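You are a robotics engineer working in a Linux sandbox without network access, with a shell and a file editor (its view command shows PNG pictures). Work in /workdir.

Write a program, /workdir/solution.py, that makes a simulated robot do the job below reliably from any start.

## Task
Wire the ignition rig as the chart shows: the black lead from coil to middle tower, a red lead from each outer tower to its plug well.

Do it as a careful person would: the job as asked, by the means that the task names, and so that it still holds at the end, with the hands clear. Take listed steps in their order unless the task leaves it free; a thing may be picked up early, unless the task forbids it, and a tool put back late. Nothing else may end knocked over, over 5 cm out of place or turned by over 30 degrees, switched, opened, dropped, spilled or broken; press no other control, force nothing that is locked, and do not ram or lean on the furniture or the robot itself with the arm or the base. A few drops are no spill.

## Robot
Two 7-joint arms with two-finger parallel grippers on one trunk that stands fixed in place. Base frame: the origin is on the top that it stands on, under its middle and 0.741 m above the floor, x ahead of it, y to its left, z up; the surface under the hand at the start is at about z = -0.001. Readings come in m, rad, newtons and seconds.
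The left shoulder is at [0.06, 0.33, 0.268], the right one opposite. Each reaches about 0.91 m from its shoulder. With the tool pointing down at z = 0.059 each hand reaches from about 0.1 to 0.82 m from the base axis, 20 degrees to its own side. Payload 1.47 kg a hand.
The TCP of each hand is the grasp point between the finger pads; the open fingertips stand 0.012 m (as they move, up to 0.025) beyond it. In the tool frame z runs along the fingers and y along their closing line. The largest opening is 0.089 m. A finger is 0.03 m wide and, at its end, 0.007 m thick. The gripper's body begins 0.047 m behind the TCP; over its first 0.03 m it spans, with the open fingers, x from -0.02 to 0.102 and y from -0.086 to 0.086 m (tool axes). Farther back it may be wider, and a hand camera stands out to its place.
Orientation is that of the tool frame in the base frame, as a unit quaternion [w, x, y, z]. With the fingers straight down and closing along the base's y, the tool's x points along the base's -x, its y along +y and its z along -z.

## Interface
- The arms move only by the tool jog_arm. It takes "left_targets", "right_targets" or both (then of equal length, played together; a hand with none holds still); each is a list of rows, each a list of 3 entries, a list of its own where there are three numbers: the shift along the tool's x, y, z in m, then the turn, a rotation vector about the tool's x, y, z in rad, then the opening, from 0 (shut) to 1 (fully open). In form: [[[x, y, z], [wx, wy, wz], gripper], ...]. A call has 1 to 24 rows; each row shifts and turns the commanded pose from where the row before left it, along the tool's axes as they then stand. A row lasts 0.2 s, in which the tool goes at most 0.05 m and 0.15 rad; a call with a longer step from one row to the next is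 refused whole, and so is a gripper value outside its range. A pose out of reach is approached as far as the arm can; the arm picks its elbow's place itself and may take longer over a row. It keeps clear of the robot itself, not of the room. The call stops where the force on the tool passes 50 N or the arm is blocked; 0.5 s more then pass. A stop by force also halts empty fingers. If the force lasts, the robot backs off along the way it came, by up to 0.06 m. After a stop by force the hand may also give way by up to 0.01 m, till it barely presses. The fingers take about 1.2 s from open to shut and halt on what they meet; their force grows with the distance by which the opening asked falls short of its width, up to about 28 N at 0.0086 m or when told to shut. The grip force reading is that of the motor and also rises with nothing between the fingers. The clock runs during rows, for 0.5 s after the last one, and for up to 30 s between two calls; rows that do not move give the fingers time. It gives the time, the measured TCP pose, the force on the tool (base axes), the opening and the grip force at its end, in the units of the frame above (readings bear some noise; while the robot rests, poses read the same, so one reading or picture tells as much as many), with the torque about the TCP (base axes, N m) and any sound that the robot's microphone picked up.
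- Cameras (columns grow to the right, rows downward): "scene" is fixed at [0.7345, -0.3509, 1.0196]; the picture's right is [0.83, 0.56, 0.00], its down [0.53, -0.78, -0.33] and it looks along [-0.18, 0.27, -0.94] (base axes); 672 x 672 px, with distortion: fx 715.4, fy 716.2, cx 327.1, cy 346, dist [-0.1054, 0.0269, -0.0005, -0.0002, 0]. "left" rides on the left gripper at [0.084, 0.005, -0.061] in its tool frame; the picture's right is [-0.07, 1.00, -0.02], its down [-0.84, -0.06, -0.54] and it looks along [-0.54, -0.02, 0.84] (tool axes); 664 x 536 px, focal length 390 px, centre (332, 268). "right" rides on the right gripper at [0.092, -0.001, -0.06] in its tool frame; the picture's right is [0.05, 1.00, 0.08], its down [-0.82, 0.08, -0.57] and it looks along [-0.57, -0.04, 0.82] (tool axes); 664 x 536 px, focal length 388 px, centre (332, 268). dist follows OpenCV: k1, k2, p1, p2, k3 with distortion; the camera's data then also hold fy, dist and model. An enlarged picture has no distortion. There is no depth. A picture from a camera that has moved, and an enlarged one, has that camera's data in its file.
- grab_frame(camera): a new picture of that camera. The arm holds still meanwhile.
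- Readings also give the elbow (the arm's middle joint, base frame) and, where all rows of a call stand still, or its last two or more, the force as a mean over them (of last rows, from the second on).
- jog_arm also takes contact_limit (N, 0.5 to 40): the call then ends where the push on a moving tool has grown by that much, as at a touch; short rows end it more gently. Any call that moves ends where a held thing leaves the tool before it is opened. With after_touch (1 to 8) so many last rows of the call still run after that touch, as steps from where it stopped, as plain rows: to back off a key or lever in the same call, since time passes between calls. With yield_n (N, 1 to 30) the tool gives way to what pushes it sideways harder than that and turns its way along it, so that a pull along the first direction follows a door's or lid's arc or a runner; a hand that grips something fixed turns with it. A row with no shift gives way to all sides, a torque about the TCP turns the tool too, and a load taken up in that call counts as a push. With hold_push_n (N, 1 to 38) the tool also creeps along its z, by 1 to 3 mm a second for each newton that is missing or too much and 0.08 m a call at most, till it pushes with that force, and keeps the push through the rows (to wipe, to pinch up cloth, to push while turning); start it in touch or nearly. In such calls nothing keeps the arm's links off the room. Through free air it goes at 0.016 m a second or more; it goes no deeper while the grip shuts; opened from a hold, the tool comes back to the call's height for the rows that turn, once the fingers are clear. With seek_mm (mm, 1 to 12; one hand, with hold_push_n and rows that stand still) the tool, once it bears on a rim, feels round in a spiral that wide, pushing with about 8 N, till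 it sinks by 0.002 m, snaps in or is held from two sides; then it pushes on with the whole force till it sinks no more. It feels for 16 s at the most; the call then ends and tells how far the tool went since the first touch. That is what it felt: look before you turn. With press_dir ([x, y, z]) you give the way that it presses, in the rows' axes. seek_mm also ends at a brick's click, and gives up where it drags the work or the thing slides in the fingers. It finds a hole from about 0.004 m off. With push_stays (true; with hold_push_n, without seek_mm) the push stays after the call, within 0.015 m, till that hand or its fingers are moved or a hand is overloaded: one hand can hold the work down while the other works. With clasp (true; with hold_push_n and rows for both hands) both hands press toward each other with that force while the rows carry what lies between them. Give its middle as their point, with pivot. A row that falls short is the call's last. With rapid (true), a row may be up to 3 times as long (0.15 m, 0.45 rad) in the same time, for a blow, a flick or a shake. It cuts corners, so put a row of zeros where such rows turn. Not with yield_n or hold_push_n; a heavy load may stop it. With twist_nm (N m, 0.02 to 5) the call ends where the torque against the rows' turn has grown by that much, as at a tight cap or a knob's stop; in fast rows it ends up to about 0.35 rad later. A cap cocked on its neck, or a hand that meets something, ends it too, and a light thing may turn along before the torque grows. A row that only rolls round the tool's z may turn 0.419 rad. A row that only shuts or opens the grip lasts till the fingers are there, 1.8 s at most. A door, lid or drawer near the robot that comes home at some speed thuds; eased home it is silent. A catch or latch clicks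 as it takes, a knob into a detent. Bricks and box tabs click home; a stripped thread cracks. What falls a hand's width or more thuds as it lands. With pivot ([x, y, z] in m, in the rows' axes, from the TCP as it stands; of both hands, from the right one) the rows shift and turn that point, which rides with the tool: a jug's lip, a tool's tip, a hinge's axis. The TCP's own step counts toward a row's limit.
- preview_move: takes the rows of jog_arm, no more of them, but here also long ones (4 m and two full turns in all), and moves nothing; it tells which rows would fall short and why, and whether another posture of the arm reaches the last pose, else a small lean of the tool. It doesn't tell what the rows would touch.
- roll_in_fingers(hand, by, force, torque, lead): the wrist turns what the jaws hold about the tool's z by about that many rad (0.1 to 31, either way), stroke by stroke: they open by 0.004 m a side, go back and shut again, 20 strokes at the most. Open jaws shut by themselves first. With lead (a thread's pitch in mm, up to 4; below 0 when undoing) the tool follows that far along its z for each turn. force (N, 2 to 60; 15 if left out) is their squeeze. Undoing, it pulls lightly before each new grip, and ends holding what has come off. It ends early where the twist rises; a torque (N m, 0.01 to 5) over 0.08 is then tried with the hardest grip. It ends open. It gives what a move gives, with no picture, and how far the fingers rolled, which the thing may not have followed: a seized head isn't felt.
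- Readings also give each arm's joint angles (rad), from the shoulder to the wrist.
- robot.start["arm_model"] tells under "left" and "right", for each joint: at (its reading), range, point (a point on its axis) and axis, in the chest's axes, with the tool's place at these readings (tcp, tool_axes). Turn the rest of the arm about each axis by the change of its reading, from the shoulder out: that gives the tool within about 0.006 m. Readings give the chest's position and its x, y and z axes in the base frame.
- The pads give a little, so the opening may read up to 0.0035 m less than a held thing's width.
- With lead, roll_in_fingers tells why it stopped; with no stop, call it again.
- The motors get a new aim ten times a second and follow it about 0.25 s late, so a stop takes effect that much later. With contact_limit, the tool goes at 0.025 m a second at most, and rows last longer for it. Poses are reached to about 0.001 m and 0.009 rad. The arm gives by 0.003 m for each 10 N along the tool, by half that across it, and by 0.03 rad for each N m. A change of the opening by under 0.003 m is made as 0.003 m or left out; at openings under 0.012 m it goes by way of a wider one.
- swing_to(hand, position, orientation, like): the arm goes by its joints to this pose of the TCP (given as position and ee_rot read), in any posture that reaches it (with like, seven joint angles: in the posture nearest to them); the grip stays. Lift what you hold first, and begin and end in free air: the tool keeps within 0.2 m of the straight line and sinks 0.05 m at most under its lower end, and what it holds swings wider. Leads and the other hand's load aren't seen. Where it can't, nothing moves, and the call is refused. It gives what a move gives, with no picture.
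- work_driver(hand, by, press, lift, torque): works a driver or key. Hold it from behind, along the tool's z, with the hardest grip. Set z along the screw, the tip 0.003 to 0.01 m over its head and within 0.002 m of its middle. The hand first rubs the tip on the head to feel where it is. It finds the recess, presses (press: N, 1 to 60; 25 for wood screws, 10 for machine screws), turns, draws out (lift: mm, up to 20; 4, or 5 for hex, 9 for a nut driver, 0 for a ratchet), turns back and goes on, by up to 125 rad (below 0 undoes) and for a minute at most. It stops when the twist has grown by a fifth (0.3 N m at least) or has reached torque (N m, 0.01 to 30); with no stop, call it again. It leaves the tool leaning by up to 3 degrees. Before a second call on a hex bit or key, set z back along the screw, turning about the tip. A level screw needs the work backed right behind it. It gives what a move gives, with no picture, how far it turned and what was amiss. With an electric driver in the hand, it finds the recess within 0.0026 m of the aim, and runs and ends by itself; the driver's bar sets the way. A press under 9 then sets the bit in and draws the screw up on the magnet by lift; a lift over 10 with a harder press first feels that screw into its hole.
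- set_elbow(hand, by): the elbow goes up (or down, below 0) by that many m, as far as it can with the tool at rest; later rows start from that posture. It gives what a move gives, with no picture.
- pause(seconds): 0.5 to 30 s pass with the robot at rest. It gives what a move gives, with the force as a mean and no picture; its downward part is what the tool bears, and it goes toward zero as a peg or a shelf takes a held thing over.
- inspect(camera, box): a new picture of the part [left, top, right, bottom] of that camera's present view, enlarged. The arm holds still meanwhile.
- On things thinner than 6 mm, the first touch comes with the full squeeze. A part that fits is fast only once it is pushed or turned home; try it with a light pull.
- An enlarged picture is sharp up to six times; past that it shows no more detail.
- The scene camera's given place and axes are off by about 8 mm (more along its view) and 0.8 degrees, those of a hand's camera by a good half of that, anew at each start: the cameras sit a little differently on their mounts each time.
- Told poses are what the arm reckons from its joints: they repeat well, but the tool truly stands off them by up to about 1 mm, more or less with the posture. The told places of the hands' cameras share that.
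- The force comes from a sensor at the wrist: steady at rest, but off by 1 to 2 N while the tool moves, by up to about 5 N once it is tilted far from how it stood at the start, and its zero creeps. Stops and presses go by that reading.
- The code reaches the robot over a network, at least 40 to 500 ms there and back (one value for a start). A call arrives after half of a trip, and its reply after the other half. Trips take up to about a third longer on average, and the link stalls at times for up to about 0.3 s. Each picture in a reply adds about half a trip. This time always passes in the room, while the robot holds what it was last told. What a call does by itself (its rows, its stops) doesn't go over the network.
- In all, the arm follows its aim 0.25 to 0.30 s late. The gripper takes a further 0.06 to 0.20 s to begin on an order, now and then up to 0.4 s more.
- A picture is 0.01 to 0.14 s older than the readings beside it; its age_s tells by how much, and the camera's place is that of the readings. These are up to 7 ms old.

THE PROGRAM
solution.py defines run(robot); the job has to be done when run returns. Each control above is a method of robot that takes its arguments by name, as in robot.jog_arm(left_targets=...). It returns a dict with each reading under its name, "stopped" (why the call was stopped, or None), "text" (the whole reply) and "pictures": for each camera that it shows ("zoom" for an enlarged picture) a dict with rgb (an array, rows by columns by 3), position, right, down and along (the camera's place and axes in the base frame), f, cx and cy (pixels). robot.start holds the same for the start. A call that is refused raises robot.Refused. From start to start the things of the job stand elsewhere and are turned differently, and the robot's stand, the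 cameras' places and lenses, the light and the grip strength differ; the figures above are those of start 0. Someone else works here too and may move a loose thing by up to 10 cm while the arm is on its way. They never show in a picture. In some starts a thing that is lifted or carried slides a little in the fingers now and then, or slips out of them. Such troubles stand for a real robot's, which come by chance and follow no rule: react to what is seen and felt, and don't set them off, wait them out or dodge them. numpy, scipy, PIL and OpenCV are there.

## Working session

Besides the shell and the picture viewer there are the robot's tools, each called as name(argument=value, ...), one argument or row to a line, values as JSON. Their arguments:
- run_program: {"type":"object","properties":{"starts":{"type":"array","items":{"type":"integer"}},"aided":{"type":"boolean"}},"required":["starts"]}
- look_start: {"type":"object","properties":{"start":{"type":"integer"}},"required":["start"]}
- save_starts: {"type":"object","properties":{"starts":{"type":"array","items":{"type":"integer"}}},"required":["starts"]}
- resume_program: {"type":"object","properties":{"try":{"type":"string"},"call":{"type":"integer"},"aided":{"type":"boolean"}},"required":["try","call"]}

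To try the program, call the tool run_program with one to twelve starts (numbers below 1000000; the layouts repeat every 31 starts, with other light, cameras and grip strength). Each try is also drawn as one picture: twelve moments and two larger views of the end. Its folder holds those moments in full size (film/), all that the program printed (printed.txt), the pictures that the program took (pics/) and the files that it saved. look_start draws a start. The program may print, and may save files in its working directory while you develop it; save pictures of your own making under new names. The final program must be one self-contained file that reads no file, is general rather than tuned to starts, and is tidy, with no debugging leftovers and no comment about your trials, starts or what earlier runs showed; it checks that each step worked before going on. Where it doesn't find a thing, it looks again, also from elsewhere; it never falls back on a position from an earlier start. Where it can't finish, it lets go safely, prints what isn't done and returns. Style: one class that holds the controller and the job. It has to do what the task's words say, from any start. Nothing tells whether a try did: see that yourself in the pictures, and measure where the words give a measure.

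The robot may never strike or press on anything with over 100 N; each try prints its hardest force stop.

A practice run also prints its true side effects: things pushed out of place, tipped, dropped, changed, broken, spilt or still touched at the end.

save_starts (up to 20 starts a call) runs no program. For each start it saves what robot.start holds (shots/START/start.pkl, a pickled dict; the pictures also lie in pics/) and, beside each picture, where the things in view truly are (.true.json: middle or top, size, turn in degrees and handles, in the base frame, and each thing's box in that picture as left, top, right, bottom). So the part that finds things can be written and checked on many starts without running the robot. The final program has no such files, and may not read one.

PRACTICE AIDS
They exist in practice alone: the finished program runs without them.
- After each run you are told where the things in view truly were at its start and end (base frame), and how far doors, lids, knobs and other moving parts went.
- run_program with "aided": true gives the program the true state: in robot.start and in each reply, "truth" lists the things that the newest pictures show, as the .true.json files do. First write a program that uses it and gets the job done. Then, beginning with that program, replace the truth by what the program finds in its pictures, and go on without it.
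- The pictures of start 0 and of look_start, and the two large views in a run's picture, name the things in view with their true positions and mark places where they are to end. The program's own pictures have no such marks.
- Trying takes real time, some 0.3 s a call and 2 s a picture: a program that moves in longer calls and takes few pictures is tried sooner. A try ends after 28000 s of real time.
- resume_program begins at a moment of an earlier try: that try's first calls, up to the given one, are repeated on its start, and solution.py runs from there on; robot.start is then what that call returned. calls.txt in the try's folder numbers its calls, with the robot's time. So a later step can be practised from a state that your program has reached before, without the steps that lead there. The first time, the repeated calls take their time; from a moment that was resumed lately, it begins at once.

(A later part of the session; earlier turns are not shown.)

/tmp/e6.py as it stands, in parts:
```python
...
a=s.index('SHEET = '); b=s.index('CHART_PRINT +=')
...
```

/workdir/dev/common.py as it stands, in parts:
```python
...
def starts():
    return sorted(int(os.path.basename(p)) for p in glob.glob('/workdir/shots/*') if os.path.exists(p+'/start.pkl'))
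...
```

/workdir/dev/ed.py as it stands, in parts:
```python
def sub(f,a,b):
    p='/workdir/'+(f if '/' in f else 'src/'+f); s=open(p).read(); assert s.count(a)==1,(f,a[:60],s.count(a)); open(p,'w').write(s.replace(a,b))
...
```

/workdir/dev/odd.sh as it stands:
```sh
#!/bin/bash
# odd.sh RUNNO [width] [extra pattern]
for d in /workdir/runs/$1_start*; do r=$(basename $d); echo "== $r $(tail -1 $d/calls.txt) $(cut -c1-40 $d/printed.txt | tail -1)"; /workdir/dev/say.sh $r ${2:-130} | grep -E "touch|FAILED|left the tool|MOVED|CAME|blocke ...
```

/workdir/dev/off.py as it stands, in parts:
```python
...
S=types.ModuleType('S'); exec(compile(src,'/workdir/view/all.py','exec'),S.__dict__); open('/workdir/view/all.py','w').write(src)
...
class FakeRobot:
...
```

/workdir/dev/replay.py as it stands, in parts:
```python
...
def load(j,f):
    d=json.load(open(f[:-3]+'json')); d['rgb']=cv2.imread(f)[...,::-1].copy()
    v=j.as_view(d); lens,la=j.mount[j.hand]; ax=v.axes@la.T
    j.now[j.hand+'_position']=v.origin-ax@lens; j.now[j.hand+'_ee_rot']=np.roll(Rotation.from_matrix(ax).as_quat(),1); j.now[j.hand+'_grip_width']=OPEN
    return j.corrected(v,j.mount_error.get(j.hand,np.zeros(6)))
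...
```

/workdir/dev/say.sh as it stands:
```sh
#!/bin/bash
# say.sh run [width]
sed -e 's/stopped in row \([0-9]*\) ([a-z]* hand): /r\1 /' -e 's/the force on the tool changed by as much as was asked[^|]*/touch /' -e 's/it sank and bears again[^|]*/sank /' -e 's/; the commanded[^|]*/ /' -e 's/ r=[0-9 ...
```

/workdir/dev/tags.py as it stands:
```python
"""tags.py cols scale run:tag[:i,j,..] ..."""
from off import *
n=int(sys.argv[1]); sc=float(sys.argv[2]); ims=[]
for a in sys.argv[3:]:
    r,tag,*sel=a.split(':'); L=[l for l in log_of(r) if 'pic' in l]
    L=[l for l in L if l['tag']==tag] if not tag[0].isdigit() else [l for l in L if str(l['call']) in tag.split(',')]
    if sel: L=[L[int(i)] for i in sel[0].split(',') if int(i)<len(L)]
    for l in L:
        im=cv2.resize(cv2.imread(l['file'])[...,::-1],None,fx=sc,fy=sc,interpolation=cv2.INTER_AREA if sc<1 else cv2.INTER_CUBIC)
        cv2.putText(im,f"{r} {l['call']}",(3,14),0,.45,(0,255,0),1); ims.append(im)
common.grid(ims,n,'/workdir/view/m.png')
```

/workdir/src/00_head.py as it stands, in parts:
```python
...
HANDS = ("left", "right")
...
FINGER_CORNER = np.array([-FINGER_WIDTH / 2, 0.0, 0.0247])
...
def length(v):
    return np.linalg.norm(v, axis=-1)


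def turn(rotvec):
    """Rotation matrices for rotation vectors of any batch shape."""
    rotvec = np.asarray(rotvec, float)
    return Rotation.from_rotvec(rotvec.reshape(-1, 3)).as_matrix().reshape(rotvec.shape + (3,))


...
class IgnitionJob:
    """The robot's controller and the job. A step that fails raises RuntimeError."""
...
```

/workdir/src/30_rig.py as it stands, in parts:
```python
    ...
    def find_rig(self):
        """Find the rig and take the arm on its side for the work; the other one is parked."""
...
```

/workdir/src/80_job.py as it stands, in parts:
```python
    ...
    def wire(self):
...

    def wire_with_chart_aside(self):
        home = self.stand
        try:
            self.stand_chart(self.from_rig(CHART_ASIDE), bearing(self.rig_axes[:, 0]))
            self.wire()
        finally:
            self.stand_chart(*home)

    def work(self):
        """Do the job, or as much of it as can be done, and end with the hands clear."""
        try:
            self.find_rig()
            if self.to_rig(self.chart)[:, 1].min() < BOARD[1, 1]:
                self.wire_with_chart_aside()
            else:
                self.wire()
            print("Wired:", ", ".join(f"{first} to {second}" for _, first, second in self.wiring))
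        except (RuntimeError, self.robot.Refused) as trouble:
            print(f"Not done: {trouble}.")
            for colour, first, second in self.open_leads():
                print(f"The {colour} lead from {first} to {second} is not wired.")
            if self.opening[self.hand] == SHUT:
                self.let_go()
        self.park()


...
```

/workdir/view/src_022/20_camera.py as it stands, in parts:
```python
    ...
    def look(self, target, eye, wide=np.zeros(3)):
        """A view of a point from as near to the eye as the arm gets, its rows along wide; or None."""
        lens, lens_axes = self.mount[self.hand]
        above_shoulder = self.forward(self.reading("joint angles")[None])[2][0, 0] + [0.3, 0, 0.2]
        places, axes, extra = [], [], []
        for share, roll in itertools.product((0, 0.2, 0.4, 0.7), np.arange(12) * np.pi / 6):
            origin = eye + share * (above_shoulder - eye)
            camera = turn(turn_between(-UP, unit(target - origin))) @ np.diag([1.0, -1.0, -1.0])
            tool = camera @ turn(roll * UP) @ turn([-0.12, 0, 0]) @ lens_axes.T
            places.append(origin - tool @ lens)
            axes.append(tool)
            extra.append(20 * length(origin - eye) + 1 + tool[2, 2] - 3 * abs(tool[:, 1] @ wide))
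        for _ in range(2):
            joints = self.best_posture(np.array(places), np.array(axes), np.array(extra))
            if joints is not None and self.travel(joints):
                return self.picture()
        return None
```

```bash
cd /workdir/dev && for r in 26 243; do ./say.sh 027_start$r 170 | grep -E "chart|cc |\] \[[1-4] " ; done; echo; ./say.sh 027_start212 120 | head -24; ./odd.sh 027; OMP_NUM_THREADS=1 python tags.py 5 0.45 027_start26:scene:0,1,2,3,-4,-3,-2,-1 027_start26:cc:1,4 027_start243:scene:1,3,-3,-1 027_start212:chart:2
```

```text
[7 t=12] chart False [([-2,275,139],-87.0,4)]
[10 t=18] chart ([-17,204,153],-1.46) [([-2,275,139],-87.0,4)]
[13 t=23] chart ([-3,202,142],-1.44) [([-2,275,139],-87.0,4)]
[13 t=23] [1 3 4 2] [0.87 0.89 0.91 0.85]
[33 t=55] chart ([-1,202,138],-1.52) [([11,267,136],-87.0,4)]
[36 t=63] chart ([7,190,150],-1.43) [([11,267,136],-87.0,4)]
[40 t=72] cc grip 0.0659 [ 0.1  0.2 -0.1] [ 0.747 -0.962 -0.248  2.225 -0.213  1.861 -2.599]
[47 t=83] cc grip 0.0033 [-1.9  0.9  2.5] [ 0.34   0.511 -0.093  1.475  1.002  1.384 -1.267]
[53 t=96] cc grip 0.0662 [-0.1  0.1 -0.3] [ 0.326 -0.461 -0.201  2.681  1.454  0.136 -1.005]
[56 t=98] carried chart
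[63 t=108] chart ([74,532,139],0.08) []
[66 t=112] chart ([72,532,139],0.08) []
[524 t=888] chart ([73,532,139],0.08) []
[527 t=896] chart ([72,532,140],0.07) [([-4,542,125],4.0,0)]
[531 t=903] cc grip 0.0662 [-0.3  0.4 -0.4] [-0.25  -0.934  0.176  2.234  0.145  1.831 -0.108]
[538 t=915] cc grip 0.003 [-0.4  0.8 -0.6] [ 0.368 -0.476 -0.232  2.693  1.429  0.108 -0.969]
[544 t=928] cc grip 0.0659 [-0.2  0.4 -0.5] [ 0.445  0.545 -0.25   1.443  1.063  1.442 -1.3  ]
[547 t=931] carried chart
[554 t=940] chart False [([13,267,132],-83.0,3)]
[557 t=948] chart ([7,191,151],-1.4) []
[560 t=952] chart ([8,191,150],-1.38) [([13,267,132],-83.0,3)]
[7 t=11] chart ([0,207,144],-1.52) [([13,271,139],-87.0,4)]
[10 t=17] chart ([6,193,150],-1.43) [([13,271,139],-87.0,4)]
[10 t=17] [1 3 4 2] [0.88 0.9  0.91 0.87]
[29 t=47] chart False [([11,267,135],-87.0,4)]
[32 t=55] chart ([-3,192,156],-1.46) []
[35 t=60] chart ([6,190,148],-1.44) [([11,267,135],-87.0,4)]
[39 t=68] cc grip 0.0661 [-0.3  0.1 -0.1] [ 0.749 -0.96  -0.25   2.222 -0.213  1.857 -2.601]
[46 t=79] cc grip 0.0032 [-1.8  0.8  1.9] [ 0.094  0.529  0.244  1.475  0.852  1.302 -1.22 ]
[52 t=92] cc grip 0.0655 [-0.7 -0.2  0. ] [-0.079 -0.459  0.141  2.662  1.487  0.307 -0.986]
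[55 t=95] carried chart
[62 t=107] chart ([71,531,139],0.07) [([-4,541,124],4.0,0)]
[65 t=111] chart ([71,528,140],0.07) [([-4,541,124],4.0,0)]
[442 t=784] chart ([71,529,139],0.06) [([-4,541,124],4.0,0)]
[445 t=788] chart ([71,529,140],0.07) [([-4,541,124],4.0,0)]
[449 t=796] cc grip 0.0655 [-1.2  0.  -0.4] [-0.344 -0.941  0.215  2.227  0.182  1.85  -0.162]
[456 t=807] cc grip 0.0029 [-2.   0.7 -0.1] [-0.035 -0.461  0.117  2.679  1.531  0.279 -1.005]
[462 t=820] cc grip 0.0661 [-1.3 -0.1 -0.3] [ 0.159  0.504  0.164  1.499  0.887  1.3   -1.229]
[465 t=823] carried chart
[472 t=832] chart False [([5,264,131],-83.0,3)]
[475 t=840] chart ([-4,188,151],-1.41) []
[478 t=845] chart ([3,187,144],-1.4) [([5,264,131],-83.0,3)]

[7 t=14] chart False [([8,266,139],-87.0,4)]
[10 t=22] chart ([-8,196,158],-1.46) [([8,266,139],-87.0,4)]
[13 t=27] chart False [([8,266,139],-87.0,4)]
[16 t=34] chart ([-1,183,154],-1.55) [([8,266,139],-87.0,4)]
[19 t=41] chart ([-1,194,152],-1.45) [([8,266,139],-87.0,4)]
[19 t=41] [1 2 4 2] [0.91 0.64 0.92 0.87]
[22 t=49] chart False [([8,266,139],-87.0,4)]
[25 t=54] chart ([-6,185,148],-1.55) [([8,266,139],-87.0,4)]
[28 t=62] chart ([-3,195,155],-1.44) [([8,266,139],-87.0,4)]
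[28 t=62] [1 4 4 2] [0.88 0.83 0.83 0.87]
[31 t=68] chart False [([8,266,139],-87.0,4)]
[34 t=75] chart ([3,193,144],-1.46) [([8,266,139],-87.0,4)]
[37 t=84] chart False [([8,266,139],-87.0,4)]
[40 t=92] chart ([-3,184,151],-1.56) [([8,266,139],-87.0,4)]
[43 t=98] chart ([-1,195,153],-1.44) [([8,266,139],-87.0,4)]
[43 t=98] [1 1 4 2] [0.89 0.63 0.93 0.86]
[46 t=106] chart False [([8,266,139],-87.0,4)]
[69 t=136] chart False [([3,271,139],-87.0,4)]
[72 t=145] chart ([-12,200,158],-1.46) [([3,271,139],-87.0,4)]
[75 t=150] chart False [([3,271,139],-87.0,4)]
[78 t=158] chart ([-7,187,153],-1.55) [([3,271,139],-87.0,4)]
[81 t=165] chart ([-5,200,151],-1.45) [([3,271,139],-87.0,4)]
[81 t=165] [1 4 4 2] [0.89 0.76 0.79 0.88]
[84 t=173] chart False [([3,271,139],-87.0,4)]
== 027_start212 192 366.5 s jog_arm Not done: the chart could not be read.
== 027_start243 481 851.3 s jog_arm Wired: coil to middle, D to 2, 1 to A, B
[51 t=91] r9 touch  F [-0.6 -0.2 -2.2] at [-1,591,255]
[461 t=818] r7 touch  F [-1.2  1.  -1. ] at [60,271,255]
== 027_start26 563 958.2 s jog_arm Wired: coil to middle, D to 2, 1 to A, B
[52 t=94] r11 touch  F [ 0.   0.1 -3.7] at [-3,591,248]
[98 t=171] press False [0.4,-0.9,-18.8] 14.0 -0.1,-0.5,14.3:0,2,4 -0.1,-0.4,14.1:1,3,6 -0.2,-0.2,13.9:-0,0,0
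[337 t=602] press False [0.3,0.8,-18.8] 14.0 -0.2,0.1,14.6:0,-2,5 -0.3,-0.2,14.2:-0,-2,6 0.3,-0.3,13.9:-2,-1,1
[342 t=609] press False [2.9,-0.4,-18.7] 15.1 2.2,0.1,15.4:2,-2,6 1.6,0.0,15.2:-1,0,1
[347 t=615] press False [-1.6,0.4,-18.7] 15.3 -1.5,0.2,15.5:3,-2,6 -1.4,0.1,15.2:-0,-0,1
[387 t=682] press False [0.2,1.0,-19.0] 14.8 -0.3,0.8,14.9:0,-3,6 -0.4,0.6,14.5:-1,-1,1
[392 t=689] press False [1.0,0.9,-18.4] 14.7 0.7,0.6,14.8:0,-3,7 0.8,0.2,14.4:-0,-0,1
[397 t=695] press False [-2.3,-0.2,-19.6] 15.3 -2.0,-0.1,15.5:1,-3,8 -0.8,0.2,14.9:0,-0,-0
[475 t=826] press False [-0.2,-0.1,-18.6] 14.1 -0.5,-0.4,14.1:0,-3,6 -0.3,-0.4,14.4:-0,-0,-0
[480 t=832] press False [1.2,0.6,-19.2] 15.6 1.8,0.2,15.7:2,-3,10 2.1,0.3,15.7:-0,0,0
[485 t=838] press False [-0.8,-0.2,-18.3] 14.0 -1.4,-0.1,14.0:1,-2,6 -1.5,-0.2,13.9:1,-2,2
[490 t=845] press False [0.2,-1.7,-19.1] 15.1 0.5,-1.9,15.2:0,-2,9 1.6,-1.7,15.3:-0,-0,0
[495 t=851] press False [-0.6,1.6,-18.9] 15.0 -1.0,2.0,15.1:1,-2,9 -1.2,2.0,15.2:-0,0,1
[543 t=926] r8 touch  F [-0.1  0.4 -1.8] at [68,274,255]
```

View /workdir/view/m.png

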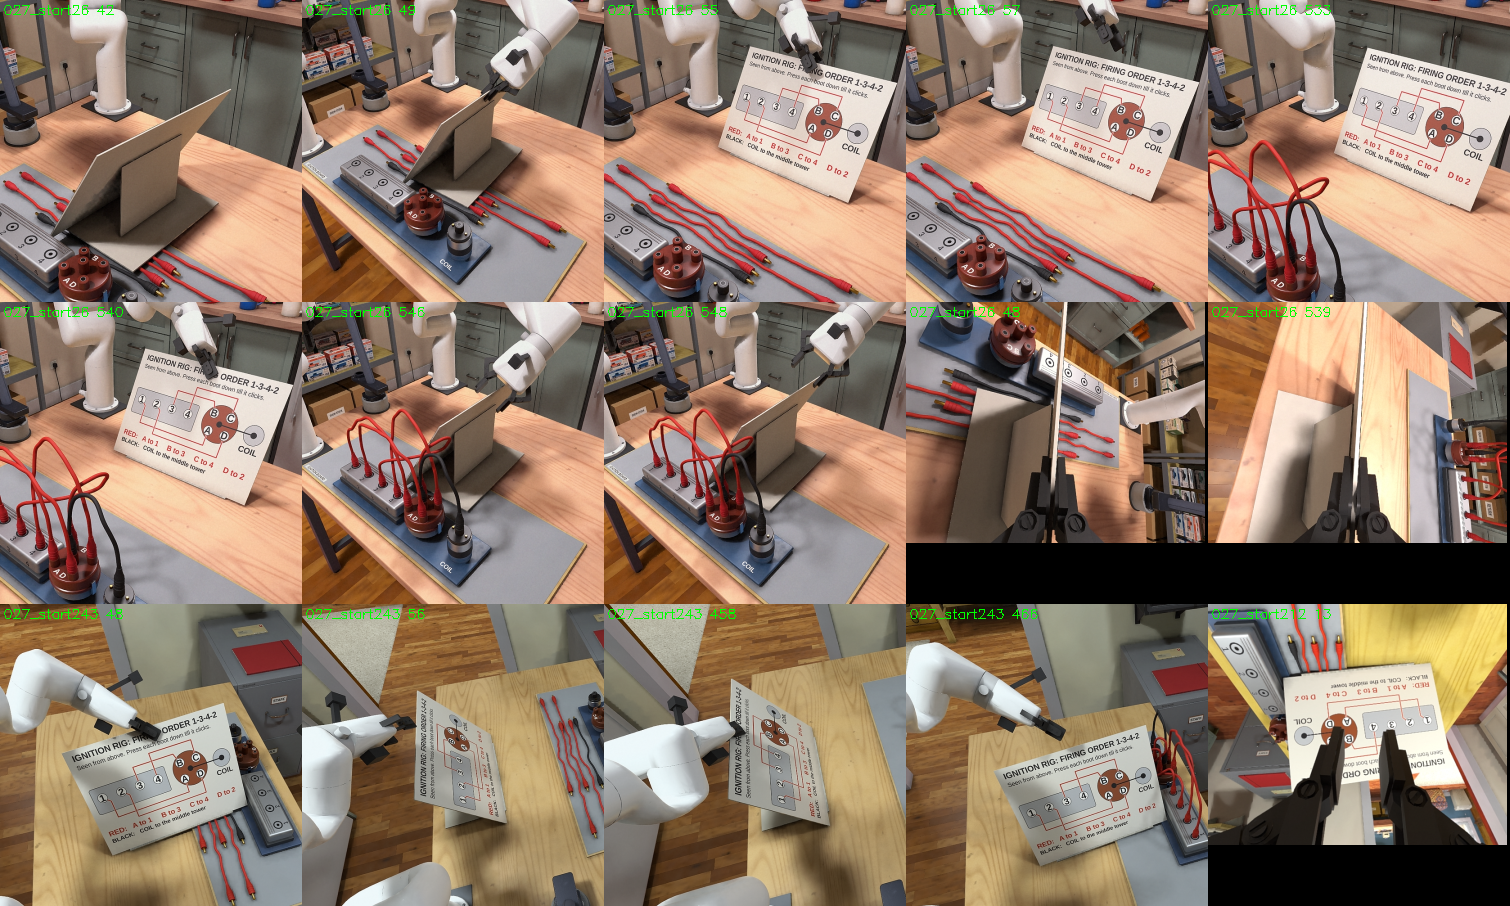

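```bash
cd /workdir/dev && grep -h -A1 "calib" ../runs/027_start{26,243}/say.txt | cut -c1-150; ./say.sh 027_start26 150 | grep -E "gauge" | tail -12 | cut -c1-110; cat > t_tip.py <<'E'
from off import *
A=[]
for n in common.starts():
    j=S.IgnitionJob(FakeRobot(common.load(n)))
    for h in HANDS:
        lens,ax=j.mount[h]; v=(abs(FINGER_CORNER)-lens)@ax; p=j.robot.start['pictures'][h]
        A.append((np.arctan2(v[1],v[2]),n,h[0],np.arctan(p['cy']/p['f']),length(v)))
A.sort(); print([('%.2f'%a[0],a[1],a[2]) for a in A[:14]]); print(np.percentile([a[0] for a in A],[0,5,25,50,75,95,100]),np.percentile([a[3] for a in A],[0,50,100]))
E
OMP_NUM_THREADS=1 python t_tip.py
```

```text
[30 t=50 r=52 c=9] calib True right [536.8, -283.9, 2.9] 2.94 [-6.5, -2.5, -5.2, -17.5, 7.8, -5.6]
[30 t=50 r=52 c=9]   rig err [0.8, 1.1, -0.1]
--
[26 t=41 r=42 c=7] calib True right [535.7, -284.1, 4.0] 2.66 [1.5, -1.1, -4.8, -9.4, -0.5, 0.2]
[26 t=41 r=42 c=7]   rig err [-0.3, 0.9, 1.0]
[349 t=616] gauge ([-0.3,-0.6,0.1],2deg 0.85/0.72) (err,[0.4,0.1,1.4],tilt,1)
[384 t=678] gauge ([-1.0,0.1,0.2],1deg 0.87/0.83) (err,[0.3,-0.3,1.3],tilt,1)
[389 t=684] gauge ([-1.2,-0.2,0.3],1deg 0.88/0.83) (err,[-0.3,-0.3,0.8],tilt,1)
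[394 t=690] gauge ([-1.2,0.2,0.5],-0deg 0.88/0.83) (err,[-0.0,-0.3,1.5],tilt,1)
[399 t=696] gauge ([-1.4,-0.1,0.5],-2deg 0.87/0.81) (err,[-0.5,-0.5,1.0],tilt,2)
[435 t=759] gauge ([-0.5,0.3,0.5],1deg 0.74/0.79) (err,[-0.4,-0.3,2.3],tilt,1)
[472 t=822] gauge ([0.4,-0.5,0.4],3deg 0.88/0.83) (err,[-0.3,-0.6,1.2],tilt,3)
[477 t=828] gauge ([0.5,-0.2,0.2],3deg 0.88/0.82) (err,[-0.4,0.0,1.2],tilt,0)
[482 t=834] gauge ([0.6,-0.5,0.4],3deg 0.88/0.82) (err,[-0.4,-0.9,0.8],tilt,0)
[487 t=840] gauge ([0.4,-0.2,0.6],3deg 0.88/0.83) (err,[-0.8,-0.7,1.3],tilt,0)
[492 t=846] gauge ([0.5,-0.1,0.6],3deg 0.88/0.83) (err,[-0.7,-0.4,1.2],tilt,0)
[497 t=852] gauge ([0.6,0.1,0.2],3deg 0.88/0.83) (err,[-0.7,-0.9,0.8],tilt,0)
[('0.04', 212, 'r'), ('0.04', 211, 'r'), ('0.06', 200, 'l'), ('0.06', 204, 'l'), ('0.07', 205, 'r'), ('0.07', 2, 'r'), ('0.07', 231, 'l'), ('0.07', 5, 'r'), ('0.07', 20, 'r'), ('0.07', 248, 'r'), ('0.08', 12, 'r'), ('0.08', 213, 'l'), ('0.08', 239, 'l'), ('0.08', 236, 'r')]
[0.04  0.074 0.112 0.156 0.207 0.248 0.273] [0.582 0.633 0.695]
```

```bash
cd /workdir/dev && python - <<'E'
from ed import *
sub('20_camera.py','''        above_shoulder = self.forward''','''        _, below, ahead = (abs(FINGER_CORNER) - lens) @ lens_axes
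        over_fingers = turn([min(below / ahead - 0.3, -0.12), 0, 0])
        above_shoulder = self.forward''')
sub('20_camera.py','turn([-0.12, 0, 0]) @ lens_axes.T','over_fingers @ lens_axes.T')
sub('80_job.py','''            self.wire()
        finally:''','''            self.find_rig()
            self.wire()
        finally:''')
sub('80_job.py','''    def wire_with_chart_aside(self):
''','''    def wire_with_chart_aside(self):
        """A chart that stands over the leads is moved away for the work, and then put back."""
''')
E
python mk.py run_full.py; cd ..; python -c "import solution"
```

```text
(no output)
```

run_program(
  starts=[212,211,221,100,229,208,222,205,228,237,213,250],
  aided=true,
)

```text
start 212: the program ran to its end; ended at 858 s after 501 calls; force stops 0; side effects: none; picture: runs/028_start212/film.png
truly, at the start (base frame, m): coil lead middle [0.532, -0.189, 0.008]; black lead boot middle [0.372, -0.196, 0.012], turned 96.0 degrees; black lead boot middle [0.692, -0.181, 0.012], turned -91.0 degrees; red plug lead middle [0.446, -0.166, 0.008]; red lead boot middle [0.206, -0.176, 0.012], turned -105.0 degrees; red plug lead middle [0.614, -0.131, 0.008]; red lead boot middle [0.374, -0.142, 0.012], turned -96.0 degrees; red plug lead middle [0.443, -0.116, 0.008]; red lead boot middle [0.203, -0.124, 0.012], turned 93.0 degrees; red plug lead middle [0.612, -0.081, 0.008]; red lead boot middle [0.372, -0.083, 0.013], turned -119.0 degrees; ignition chart middle [0.534, -0.017, 0.139], turned -87.0 degrees; ignition rig middle [0.536, -0.285, 0.059], turned 3.0 degrees; ignition board middle [0.533, -0.213, -0.001], turned 3.0 degrees
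truly, at the end (base frame, m): coil lead middle [0.673, -0.275, 0.214]; black lead boot middle [0.732, -0.275, 0.121], turned 164.0 degrees; black lead boot middle [0.621, -0.281, 0.127], turned -106.0 degrees; red plug lead middle [0.519, -0.3, 0.215]; red lead boot middle [0.647, -0.304, 0.117], turned 65.0 degrees; red lead boot middle [0.407, -0.29, 0.079], turned 47.0 degrees; red plug lead middle [0.609, -0.276, 0.155]; red lead boot middle [0.526, -0.285, 0.081], turned 17.0 degrees; red lead boot middle [0.645, -0.255, 0.117], turned 77.0 degrees; red plug lead middle [0.465, -0.298, 0.213]; red lead boot middle [0.347, -0.293, 0.079], turned -76.0 degrees; red lead boot middle [0.598, -0.306, 0.117], turned 111.0 degrees; red plug lead middle [0.552, -0.233, 0.2]; red lead boot middle [0.596, -0.258, 0.117], turned -35.0 degrees; red lead boot middle [0.467, -0.287, 0.08], turned 69.0 degrees
Wired: coil to middle, D to 2, 1 to A, B to 3, C to 4

start 211: the program ran to its end; ended at 778 s after 465 calls; force stops 0; side effects: none; picture: runs/028_start211/film.png
truly, at the start (base frame, m): coil lead middle [0.566, 0.187, 0.012]; black lead boot middle [0.726, 0.178, 0.016], turned -91.0 degrees; black lead boot middle [0.406, 0.194, 0.016], turned 84.0 degrees; red plug lead middle [0.65, 0.155, 0.012]; red lead boot middle [0.89, 0.143, 0.016], turned 81.0 degrees; red lead boot middle [0.41, 0.167, 0.016], turned 76.0 degrees; red plug lead middle [0.479, 0.137, 0.012]; red lead boot middle [0.718, 0.125, 0.016], turned 68.0 degrees; red lead boot middle [0.239, 0.148, 0.016], turned -76.0 degrees; red plug lead middle [0.647, 0.101, 0.012]; red lead boot middle [0.887, 0.089, 0.016], turned 81.0 degrees; red lead boot middle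 [0.407, 0.113, 0.016], turned 76.0 degrees; red plug lead middle [0.476, 0.083, 0.012]; red lead boot middle [0.716, 0.071, 0.016], turned 68.0 degrees; red lead boot middle [0.236, 0.094, 0.016], turned -76.0 degrees; ignition rig middle [0.571, 0.282, 0.063], turned 177.0 degrees
truly, at the end (base frame, m): coil lead middle [0.438, 0.288, 0.215]; black lead boot middle [0.487, 0.287, 0.132], turned -74.0 degrees; black lead boot middle [0.376, 0.292, 0.126], turned 179.0 degrees; red plug lead middle [0.538, 0.27, 0.229]; red lead boot middle [0.581, 0.282, 0.083], turned 116.0 degrees; red lead boot middle [0.461, 0.264, 0.121], turned -124.0 degrees; red plug lead middle [0.588, 0.271, 0.229]; red lead boot middle [0.642, 0.279, 0.083], turned -142.0 degrees; red lead boot middle [0.509, 0.261, 0.121], turned 120.0 degrees; red plug lead middle [0.625, 0.317, 0.203]; red lead boot middle [0.512, 0.309, 0.121], turned 146.0 degrees; red lead boot middle [0.76, 0.273, 0.083], turned -130.0 degrees; red plug lead middle [0.6, 0.307, 0.215]; red lead boot middle [0.464, 0.312, 0.121], turned -105.0 degrees; red lead boot middle [0.701, 0.276, 0.083], turned -163.0 degrees
Wired: coil to middle, D to 2, 1 to A, B to 3, C to 4

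start 221: the program ran to its end; ended at 664 s after 403 calls; force stops 0; side effects: none; picture: runs/028_start221/film.png
truly, at the start (base frame, m): coil lead middle [0.552, 0.175, 0.006]; black lead boot middle [0.711, 0.161, 0.01], turned -93.0 degrees; black lead boot middle [0.392, 0.189, 0.01], turned 82.0 degrees; red plug lead middle [0.634, 0.141, 0.006]; red lead boot middle [0.873, 0.119, 0.01], turned 79.0 degrees; red lead boot middle [0.395, 0.161, 0.01], turned 74.0 degrees; red plug lead middle [0.462, 0.129, 0.006]; red lead boot middle [0.701, 0.107, 0.01], turned 66.0 degrees; red lead boot middle [0.223, 0.15, 0.01], turned -78.0 degrees; red plug lead middle [0.629, 0.087, 0.006]; red lead boot middle [0.868, 0.065, 0.01], turned 79.0 degrees; red lead boot middle [0.39, 0.108, 0.01], turned 74.0 degrees; red plug lead middle [0.457, 0.075, 0.006]; red lead boot middle [0.697, 0.054, 0.01], turned 66.0 degrees; red lead boot middle [0.218, 0.096, 0.01], turned -78.0 degrees; ignition rig middle [0.56, 0.27, 0.057], turned 175.0 degrees
truly, at the end (base frame, m): coil lead middle [0.427, 0.279, 0.21]; black lead boot middle [0.476, 0.278, 0.126], turned -72.0 degrees; black lead boot middle [0.366, 0.287, 0.119], turned 161.0 degrees; red plug lead middle [0.484, 0.28, 0.175]; red lead boot middle [0.57, 0.269, 0.077], turned -118.0 degrees; red lead boot middle [0.449, 0.256, 0.116], turned -117.0 degrees; red plug lead middle [0.629, 0.279, 0.211]; red lead boot middle [0.749, 0.254, 0.078], turned 65.0 degrees; red lead boot middle [0.502, 0.3, 0.115], turned 14.0 degrees; red plug lead middle [0.584, 0.262, 0.223]; red lead boot middle [0.63, 0.264, 0.077], turned 129.0 degrees; red lead boot middle [0.498, 0.253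, 0.116], turned -128.0 degrees; red plug lead middle [0.576, 0.291, 0.212]; red lead boot middle [0.454, 0.304, 0.115], turned -107.0 degrees; red lead boot middle [0.69, 0.259, 0.077], turned -141.0 degrees; ignition chart middle [0.532, -0.29, 0.126], turned 176.0 degrees
Wired: coil to middle, D to 2, 1 to A, B to 3, C to 4

start 100: the program ran to its end; ended at 671 s after 412 calls; force stops 0; side effects: none; picture: runs/028_start100/film.png
truly, at the start (base frame, m): coil lead middle [0.542, -0.195, 0.004]; black lead boot middle [0.382, -0.189, 0.008], turned 90.0 degrees; black lead boot middle [0.702, -0.201, 0.008], turned -96.0 degrees; red plug lead middle [0.459, -0.165, 0.004]; red lead boot middle [0.219, -0.155, 0.008], turned -99.0 degrees; red lead boot middle [0.698, -0.174, 0.008], turned -104.0 degrees; red plug lead middle [0.629, -0.144, 0.004]; red lead boot middle [0.39, -0.135, 0.008], turned -112.0 degrees; red lead boot middle [0.869, -0.154, 0.008], turned 105.0 degrees; red plug lead middle [0.461, -0.111, 0.004]; red lead boot middle [0.221, -0.101, 0.008], turned -99.0 degrees; red lead boot middle [0.7, -0.12, 0.008], turned -104.0 degrees; red plug lead middle [0.631, -0.09, 0.004]; red lead boot middle [0.392, -0.081, 0.008], turned -112.0 degrees; red lead boot middle [0.871, -0.1, 0.008], turned 105.0 degrees; ignition rig middle [0.539, -0.291, 0.056], turned -2.0 degrees
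truly, at the end (base frame, m): coil lead middle [0.676, -0.293, 0.21]; black lead boot middle [0.734, -0.298, 0.118], turned -179.0 degrees; black lead boot middle [0.624, -0.294, 0.124], turned -109.0 degrees; red plug lead middle [0.531, -0.335, 0.194]; red lead boot middle [0.601, -0.269, 0.114], turned -48.0 degrees; red lead boot middle [0.469, -0.289, 0.076], turned -114.0 degrees; red plug lead middle [0.582, -0.285, 0.224]; red lead boot middle [0.529, -0.29, 0.077], turned -105.0 degrees; red lead boot middle [0.649, -0.271, 0.114], turned 77.0 degrees; red plug lead middle [0.525, -0.3, 0.213]; red lead boot middle [0.409, -0.286, 0.076], turned 1.0 degrees; red lead boot middle [0.647, -0.319, 0.114], turned -73.0 degrees; red plug lead middle [0.483, -0.297, 0.208]; red lead boot middle [0.349, -0.283, 0.076], turned -74.0 degrees; red lead boot middle [0.599, -0.317, 0.115], turned 109.0 degrees; ignition chart middle [0.558, 0.269, 0.124], turned -4.0 degrees
Wired: coil to middle, D to 2, 1 to A, B to 3, C to 4

start 229: the program ran to its end; ended at 766 s after 395 calls; force stops 0; side effects: none; picture: runs/028_start229/film.png
truly, at the start (base frame, m): coil lead middle [0.539, -0.257, 0.012]; black lead boot middle [0.381, -0.234, 0.016], turned 84.0 degrees; black lead boot middle [0.698, -0.279, 0.016], turned -101.0 degrees; red plug lead middle [0.459, -0.218, 0.011]; red lead boot middle [0.221, -0.184, 0.016], turned -104.0 degrees; red lead boot middle [0.697, -0.252, 0.016], turned -109.0 degrees; red plug lead middle [0.631, -0.215, 0.011]; red lead boot middle [0.393, -0.182, 0.016], turned -117.0 degrees; red lead boot middle [0.869, -0.249, 0.016], turned 99.0 degrees; red plug lead middle [0.467, -0.165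, 0.011]; red lead boot middle [0.229, -0.131, 0.016], turned -104.0 degrees; red lead boot middle [0.704, -0.198, 0.016], turned -109.0 degrees; red plug lead middle [0.639, -0.162, 0.011]; red lead boot middle [0.401, -0.128, 0.016], turned -117.0 degrees; red lead boot middle [0.876, -0.195, 0.016], turned 99.0 degrees; ignition rig middle [0.526, -0.352, 0.063], turned -8.0 degrees
truly, at the end (base frame, m): coil lead middle [0.663, -0.369, 0.218]; black lead boot middle [0.72, -0.379, 0.126], turned -170.0 degrees; black lead boot middle [0.61, -0.364, 0.131], turned -118.0 degrees; red plug lead middle [0.534, -0.36, 0.212]; red lead boot middle [0.516, -0.351, 0.084], turned -65.0 degrees; red lead boot middle [0.638, -0.343, 0.121], turned 78.0 degrees; red plug lead middle [0.524, -0.349, 0.223]; red lead boot middle [0.589, -0.337, 0.121], turned -50.0 degrees; red lead boot middle [0.457, -0.342, 0.083], turned -26.0 degrees; red plug lead middle [0.502, -0.362, 0.219]; red lead boot middle [0.63, -0.391, 0.121], turned 53.0 degrees; red lead boot middle [0.398, -0.333, 0.083], turned 27.0 degrees; red plug lead middle [0.46, -0.35, 0.218]; red lead boot middle [0.338, -0.325, 0.083], turned -86.0 degrees; red lead boot middle [0.583, -0.384, 0.122], turned 118.0 degrees; ignition rig middle [0.526, -0.352, 0.063], turned -8.0 degrees
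Wired: coil to middle, D to 2, 1 to A, B to 3, C to 4

start 208: the program ran to its end; ended at 847 s after 504 calls; force stops 0; side effects: none; picture: runs/028_start208/film.png
truly, at the start (base frame, m): coil lead middle [0.548, 0.236, 0.007]; black lead boot middle [0.707, 0.248, 0.011], turned -83.0 degrees; black lead boot middle [0.388, 0.224, 0.011], turned 91.0 degrees; red plug lead middle [0.634, 0.215, 0.006]; red lead boot middle [0.874, 0.233, 0.011], turned 88.0 degrees; red lead boot middle [0.395, 0.198, 0.011], turned 83.0 degrees; red plug lead middle [0.467, 0.176, 0.006]; red lead boot middle [0.706, 0.193, 0.011], turned 75.0 degrees; red lead boot middle [0.227, 0.158, 0.011], turned -69.0 degrees; red plug lead middle [0.638, 0.161, 0.006]; red lead boot middle [0.878, 0.179, 0.011], turned 88.0 degrees; red lead boot middle [0.399, 0.144, 0.011], turned 83.0 degrees; red plug lead middle [0.471, 0.122, 0.006]; red lead boot middle [0.71, 0.14, 0.011], turned 75.0 degrees; red lead boot middle [0.231, 0.104, 0.011], turned -69.0 degrees; ignition rig middle [0.54, 0.332, 0.058], turned -176.0 degrees
truly, at the end (base frame, m): coil lead middle [0.405, 0.319, 0.212]; black lead boot middle [0.346, 0.317, 0.12], turned 19.0 degrees; black lead boot middle [0.456, 0.326, 0.126], turned 105.0 degrees; red plug lead middle [0.611, 0.347, 0.212]; red lead boot middle [0.73, 0.346, 0.078], turned 80.0 degrees; red lead boot middle [0.478, 0.351, 0.117], turned 7.0 degrees; red plug lead middle [0.553, 0.327, 0.225]; red lead boot middle [0.611, 0.337, 0.078], turned 109.0 degrees; red lead boot middle [0.481, 0.303, 0.116], turned -126.0 degrees; red plug lead middle [0.51, 0.318, 0.224]; red lead boot middle [0.551, 0.332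, 0.078], turned 140.0 degrees; red lead boot middle [0.434, 0.3, 0.116], turned -113.0 degrees; red plug lead middle [0.558, 0.349, 0.215]; red lead boot middle [0.43, 0.348, 0.116], turned -51.0 degrees; red lead boot middle [0.67, 0.341, 0.078], turned -5.0 degrees
Wired: coil to middle, D to 2, 1 to A, B to 3, C to 4

start 222: the program ran to its end; ended at 722 s after 424 calls; force stops 0; side effects: none; picture: runs/028_start222/film.png
truly, at the start (base frame, m): coil lead middle [0.533, -0.246, 0.009]; black lead boot middle [0.373, -0.234, 0.012], turned 88.0 degrees; black lead boot middle [0.692, -0.257, 0.012], turned -97.0 degrees; red plug lead middle [0.45, -0.213, 0.008]; red lead boot middle [0.21, -0.196, 0.012], turned -100.0 degrees; red lead boot middle [0.689, -0.229, 0.012], turned -105.0 degrees; red plug lead middle [0.621, -0.198, 0.008]; red lead boot middle [0.382, -0.181, 0.012], turned -113.0 degrees; red lead boot middle [0.861, -0.214, 0.012], turned 103.0 degrees; red plug lead middle [0.454, -0.159, 0.008]; red lead boot middle [0.214, -0.142, 0.012], turned -100.0 degrees; red lead boot middle [0.693, -0.176, 0.012], turned -105.0 degrees; red plug lead middle [0.625, -0.144, 0.008]; red lead boot middle [0.386, -0.127, 0.012], turned -113.0 degrees; red lead boot middle [0.865, -0.161, 0.012], turned 103.0 degrees; ignition rig middle [0.526, -0.341, 0.06], turned -4.0 degrees
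truly, at the end (base frame, m): coil lead middle [0.667, -0.348, 0.213]; black lead boot middle [0.721, -0.355, 0.122], turned -152.0 degrees; black lead boot middle [0.611, -0.348, 0.128], turned -128.0 degrees; red plug lead middle [0.557, -0.328, 0.225]; red lead boot middle [0.516, -0.341, 0.08], turned -99.0 degrees; red lead boot middle [0.637, -0.325, 0.118], turned 75.0 degrees; red plug lead middle [0.499, -0.334, 0.216]; red lead boot middle [0.588, -0.322, 0.119], turned -44.0 degrees; red lead boot middle [0.457, -0.336, 0.081], turned 20.0 degrees; red plug lead middle [0.512, -0.358, 0.216]; red lead boot middle [0.633, -0.373, 0.118], turned 49.0 degrees; red lead boot middle [0.397, -0.332, 0.08], turned -126.0 degrees; red plug lead middle [0.459, -0.351, 0.215]; red lead boot middle [0.337, -0.328, 0.081], turned -71.0 degrees; red lead boot middle [0.585, -0.369, 0.118], turned 117.0 degrees; ignition rig middle [0.526, -0.341, 0.06], turned -4.0 degrees
Wired: coil to middle, D to 2, 1 to A, B to 3, C to 4

start 205: the program ran to its end; ended at 999 s after 488 calls; force stops 0; side effects: none; picture: runs/028_start205/film.png
truly, at the start (base frame, m): coil lead middle [0.559, 0.134, 0.009]; black lead boot middle [0.718, 0.118, 0.013], turned -93.0 degrees; black lead boot middle [0.399, 0.149, 0.013], turned 81.0 degrees; red plug lead middle [0.64, 0.099, 0.009]; red lead boot middle [0.879, 0.075, 0.013], turned 78.0 degrees; red lead boot middle [0.402, 0.122, 0.013], turned 73.0 degrees; red plug lead middle [0.469, 0.088, 0.009]; red lead boot middle [0.708, 0.065, 0.013], turned 65.0 degrees; red lead boot middle [0.23, 0.111, 0.013], turned -79.0 degrees; red plug lead middle [0.635, 0.045, 0.009]; red lead boot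 middle [0.874, 0.022, 0.013], turned 78.0 degrees; red lead boot middle [0.396, 0.068, 0.013], turned 73.0 degrees; red plug lead middle [0.463, 0.034, 0.009]; red lead boot middle [0.702, 0.011, 0.013], turned 65.0 degrees; red lead boot middle [0.224, 0.058, 0.013], turned -79.0 degrees; ignition chart middle [0.505, -0.329, 0.129], turned 174.0 degrees
truly, at the end (base frame, m): coil lead middle [0.431, 0.239, 0.215]; black lead boot middle [0.374, 0.248, 0.123], turned 4.0 degrees; black lead boot middle [0.484, 0.238, 0.129], turned 69.0 degrees; red plug lead middle [0.534, 0.215, 0.226]; red lead boot middle [0.578, 0.228, 0.081], turned 114.0 degrees; red lead boot middle [0.457, 0.216, 0.119], turned -126.0 degrees; red plug lead middle [0.59, 0.247, 0.216]; red lead boot middle [0.462, 0.264, 0.119], turned -116.0 degrees; red lead boot middle [0.697, 0.217, 0.081], turned -151.0 degrees; red plug lead middle [0.587, 0.219, 0.227]; red lead boot middle [0.638, 0.222, 0.081], turned 137.0 degrees; red lead boot middle [0.505, 0.211, 0.119], turned -134.0 degrees; red plug lead middle [0.638, 0.237, 0.214]; red lead boot middle [0.757, 0.211, 0.081], turned 63.0 degrees; red lead boot middle [0.51, 0.259, 0.119], turned 11.0 degrees; ignition chart middle [0.505, -0.329, 0.129], turned 174.0 degrees
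Wired: coil to middle, D to 2, 1 to A, B to 3, C to 4

start 228: the program ran to its end; ended at 876 s after 492 calls; force stops 0; side effects: none; picture: runs/028_start228/film.png
truly, at the start (base frame, m): coil lead middle [0.527, -0.117, 0.006]; black lead boot middle [0.368, -0.135, 0.009], turned 99.0 degrees; black lead boot middle [0.686, -0.099, 0.009], turned -87.0 degrees; red plug lead middle [0.44, -0.1, 0.005]; red lead boot middle [0.201, -0.126, 0.009], turned -90.0 degrees; red lead boot middle [0.678, -0.073, 0.009], turned -95.0 degrees; red plug lead middle [0.606, -0.054, 0.005]; red lead boot middle [0.367, -0.08, 0.009], turned -103.0 degrees; red lead boot middle [0.844, -0.027, 0.009], turned 113.0 degrees; red plug lead middle [0.434, -0.046, 0.005]; red lead boot middle [0.195, -0.073, 0.009], turned -90.0 degrees; red lead boot middle [0.672, -0.019, 0.009], turned -95.0 degrees; red plug lead middle [0.599, 0.0, 0.005]; red lead boot middle [0.361, -0.027, 0.009], turned -103.0 degrees; red lead boot middle [0.838, 0.027, 0.009], turned 113.0 degrees; ignition rig middle [0.538, -0.212, 0.057], turned 6.0 degrees
truly, at the end (base frame, m): coil lead middle [0.677, -0.194, 0.211]; black lead boot middle [0.732, -0.19, 0.119], turned -136.0 degrees; black lead boot middle [0.623, -0.203, 0.125], turned -104.0 degrees; red plug lead middle [0.568, -0.199, 0.223]; red lead boot middle [0.528, -0.213, 0.077], turned -105.0 degrees; red lead boot middle [0.644, -0.176, 0.115], turned 92.0 degrees; red plug lead middle [0.526, -0.207, 0.224]; red lead boot middle [0.469, -0.22, 0.077], turned -77.0 degrees; red lead boot middle [0.597, -0.181, 0.115], turned 62.0 degrees; red plug lead middle [0.468, -0.231, 0.211];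 red lead boot middle [0.35, -0.233, 0.077], turned -56.0 degrees; red lead boot middle [0.601, -0.229, 0.115], turned 112.0 degrees; red plug lead middle [0.522, -0.23, 0.214]; red lead boot middle [0.649, -0.224, 0.115], turned 80.0 degrees; red lead boot middle [0.409, -0.226, 0.078], turned 79.0 degrees; ignition chart middle [0.483, 0.34, 0.125], turned 6.0 degrees
Wired: coil to middle, D to 2, 1 to A, B to 3, C to 4

start 237: the program ran to its end; ended at 837 s after 471 calls; force stops 0; side effects: none; picture: runs/028_start237/film.png
truly, at the start (base frame, m): coil lead middle [0.574, 0.212, 0.011]; black lead boot middle [0.734, 0.213, 0.015], turned -87.0 degrees; black lead boot middle [0.414, 0.21, 0.015], turned 87.0 degrees; red plug lead middle [0.659, 0.185, 0.011]; red lead boot middle [0.9, 0.187, 0.015], turned 84.0 degrees; red lead boot middle [0.42, 0.183, 0.015], turned 79.0 degrees; red plug lead middle [0.49, 0.157, 0.011]; red lead boot middle [0.73, 0.159, 0.015], turned 71.0 degrees; red lead boot middle [0.25, 0.155, 0.015], turned -73.0 degrees; red plug lead middle [0.66, 0.131, 0.011]; red lead boot middle [0.9, 0.133, 0.015], turned 84.0 degrees; red lead boot middle [0.42, 0.129, 0.015], turned 79.0 degrees; red plug lead middle [0.49, 0.103, 0.011]; red lead boot middle [0.73, 0.105, 0.015], turned 71.0 degrees; red lead boot middle [0.25, 0.101, 0.015], turned -73.0 degrees; ignition chart middle [0.564, -0.258, 0.131], turned -178.0 degrees
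truly, at the end (base frame, m): coil lead middle [0.438, 0.306, 0.216]; black lead boot middle [0.489, 0.308, 0.131], turned -71.0 degrees; black lead boot middle [0.379, 0.306, 0.125], turned -167.0 degrees; red plug lead middle [0.565, 0.321, 0.214]; red lead boot middle [0.584, 0.308, 0.083], turned 133.0 degrees; red lead boot middle [0.465, 0.283, 0.121], turned -108.0 degrees; red plug lead middle [0.635, 0.321, 0.216]; red lead boot middle [0.764, 0.309, 0.083], turned 64.0 degrees; red lead boot middle [0.513, 0.331, 0.121], turned 24.0 degrees; red plug lead middle [0.542, 0.305, 0.141]; red lead boot middle [0.643, 0.309, 0.083], turned -83.0 degrees; red lead boot middle [0.513, 0.283, 0.121], turned -117.0 degrees; red plug lead middle [0.593, 0.323, 0.219]; red lead boot middle [0.465, 0.331, 0.121], turned -110.0 degrees; red lead boot middle [0.704, 0.309, 0.083], turned 8.0 degrees
Wired: coil to middle, D to 2, 1 to A, B to 3, C to 4

start 213: the program ran to its end; ended at 743 s after 439 calls; force stops 0; side effects: none; picture: runs/028_start213/film.png
truly, at the start (base frame, m): coil lead middle [0.533, -0.159, 0.006]; black lead boot middle [0.374, -0.175, 0.009], turned 98.0 degrees; black lead boot middle [0.692, -0.141, 0.009], turned -87.0 degrees; red plug lead middle [0.446, -0.14, 0.005]; red lead boot middle [0.207, -0.166, 0.009], turned -90.0 degrees; red lead boot middle [0.684, -0.115, 0.009], turned -95.0 degrees; red plug lead middle [0.612, -0.095, 0.005]; red lead boot middle [0.373, -0.121, 0.009], turned -103.0 degrees; red lead boot middle [0.851, -0.069, 0.009], turned 113.0 degrees; red plug lead middle [0.44, -0.087, 0.005]; red lead boot middle [0.201, -0.112, 0.009], turned -90.0 degrees; red lead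 boot middle [0.679, -0.061, 0.009], turned -95.0 degrees; red plug lead middle [0.606, -0.042, 0.005]; red lead boot middle [0.367, -0.067, 0.009], turned -103.0 degrees; red lead boot middle [0.845, -0.016, 0.009], turned 113.0 degrees; ignition rig middle [0.543, -0.253, 0.057], turned 6.0 degrees
truly, at the end (base frame, m): coil lead middle [0.679, -0.236, 0.211]; black lead boot middle [0.738, -0.232, 0.119], turned 169.0 degrees; black lead boot middle [0.628, -0.245, 0.125], turned -102.0 degrees; red plug lead middle [0.569, -0.222, 0.22]; red lead boot middle [0.534, -0.254, 0.077], turned -103.0 degrees; red lead boot middle [0.65, -0.218, 0.115], turned 86.0 degrees; red plug lead middle [0.526, -0.27, 0.213]; red lead boot middle [0.655, -0.266, 0.115], turned 76.0 degrees; red lead boot middle [0.415, -0.267, 0.077], turned 44.0 degrees; red plug lead middle [0.562, -0.216, 0.206]; red lead boot middle [0.602, -0.223, 0.115], turned -27.0 degrees; red lead boot middle [0.475, -0.261, 0.078], turned 82.0 degrees; red plug lead middle [0.479, -0.269, 0.211]; red lead boot middle [0.355, -0.274, 0.077], turned -71.0 degrees; red lead boot middle [0.607, -0.27, 0.115], turned 160.0 degrees; ignition chart middle [0.447, 0.307, 0.125], turned 1.0 degrees
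Wired: coil to middle, D to 2, 1 to A, B to 3, C to 4

start 250: the program ran to its end; ended at 633 s after 399 calls; force stops 0; side effects: none; picture: runs/028_start250/film.png
truly, at the start (base frame, m): coil lead middle [0.524, 0.115, 0.012]; black lead boot middle [0.683, 0.102, 0.016], turned -92.0 degrees; black lead boot middle [0.364, 0.128, 0.016], turned 82.0 degrees; red plug lead middle [0.606, 0.081, 0.012]; red lead boot middle [0.846, 0.061, 0.016], turned 79.0 degrees; red lead boot middle [0.367, 0.101, 0.016], turned 74.0 degrees; red plug lead middle [0.435, 0.068, 0.012]; red lead boot middle [0.674, 0.048, 0.016], turned 66.0 degrees; red lead boot middle [0.196, 0.088, 0.016], turned -78.0 degrees; red plug lead middle [0.602, 0.027, 0.012]; red lead boot middle [0.841, 0.007, 0.016], turned 79.0 degrees; red lead boot middle [0.363, 0.047, 0.016], turned 74.0 degrees; red plug lead middle [0.43, 0.014, 0.012]; red lead boot middle [0.67, -0.006, 0.016], turned 66.0 degrees; red lead boot middle [0.191, 0.034, 0.016], turned -78.0 degrees; ignition rig middle [0.532, 0.21, 0.064], turned 175.0 degrees
truly, at the end (base frame, m): coil lead middle [0.397, 0.216, 0.217]; black lead boot middle [0.448, 0.218, 0.132], turned -89.0 degrees; black lead boot middle [0.337, 0.226, 0.126], turned -170.0 degrees; red plug lead middle [0.551, 0.2, 0.23]; red lead boot middle [0.602, 0.205, 0.084], turned 122.0 degrees; red lead boot middle [0.469, 0.191, 0.122], turned -132.0 degrees; red plug lead middle [0.601, 0.218, 0.217]; red lead boot middle [0.721, 0.195, 0.084], turned 68.0 degrees; red lead boot middle [0.473, 0.239, 0.122], turned 10.0 degrees; red plug lead middle [0.499, 0.197, 0.229]; red lead boot middle [0.542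, 0.209, 0.084], turned 95.0 degrees; red lead boot middle [0.421, 0.195, 0.122], turned -109.0 degrees; red plug lead middle [0.552, 0.224, 0.22]; red lead boot middle [0.426, 0.243, 0.122], turned -112.0 degrees; red lead boot middle [0.661, 0.2, 0.084], turned 30.0 degrees; ignition chart middle [0.492, -0.344, 0.132], turned 175.0 degrees
Wired: coil to middle, D to 2, 1 to A, B to 3, C to 4
```

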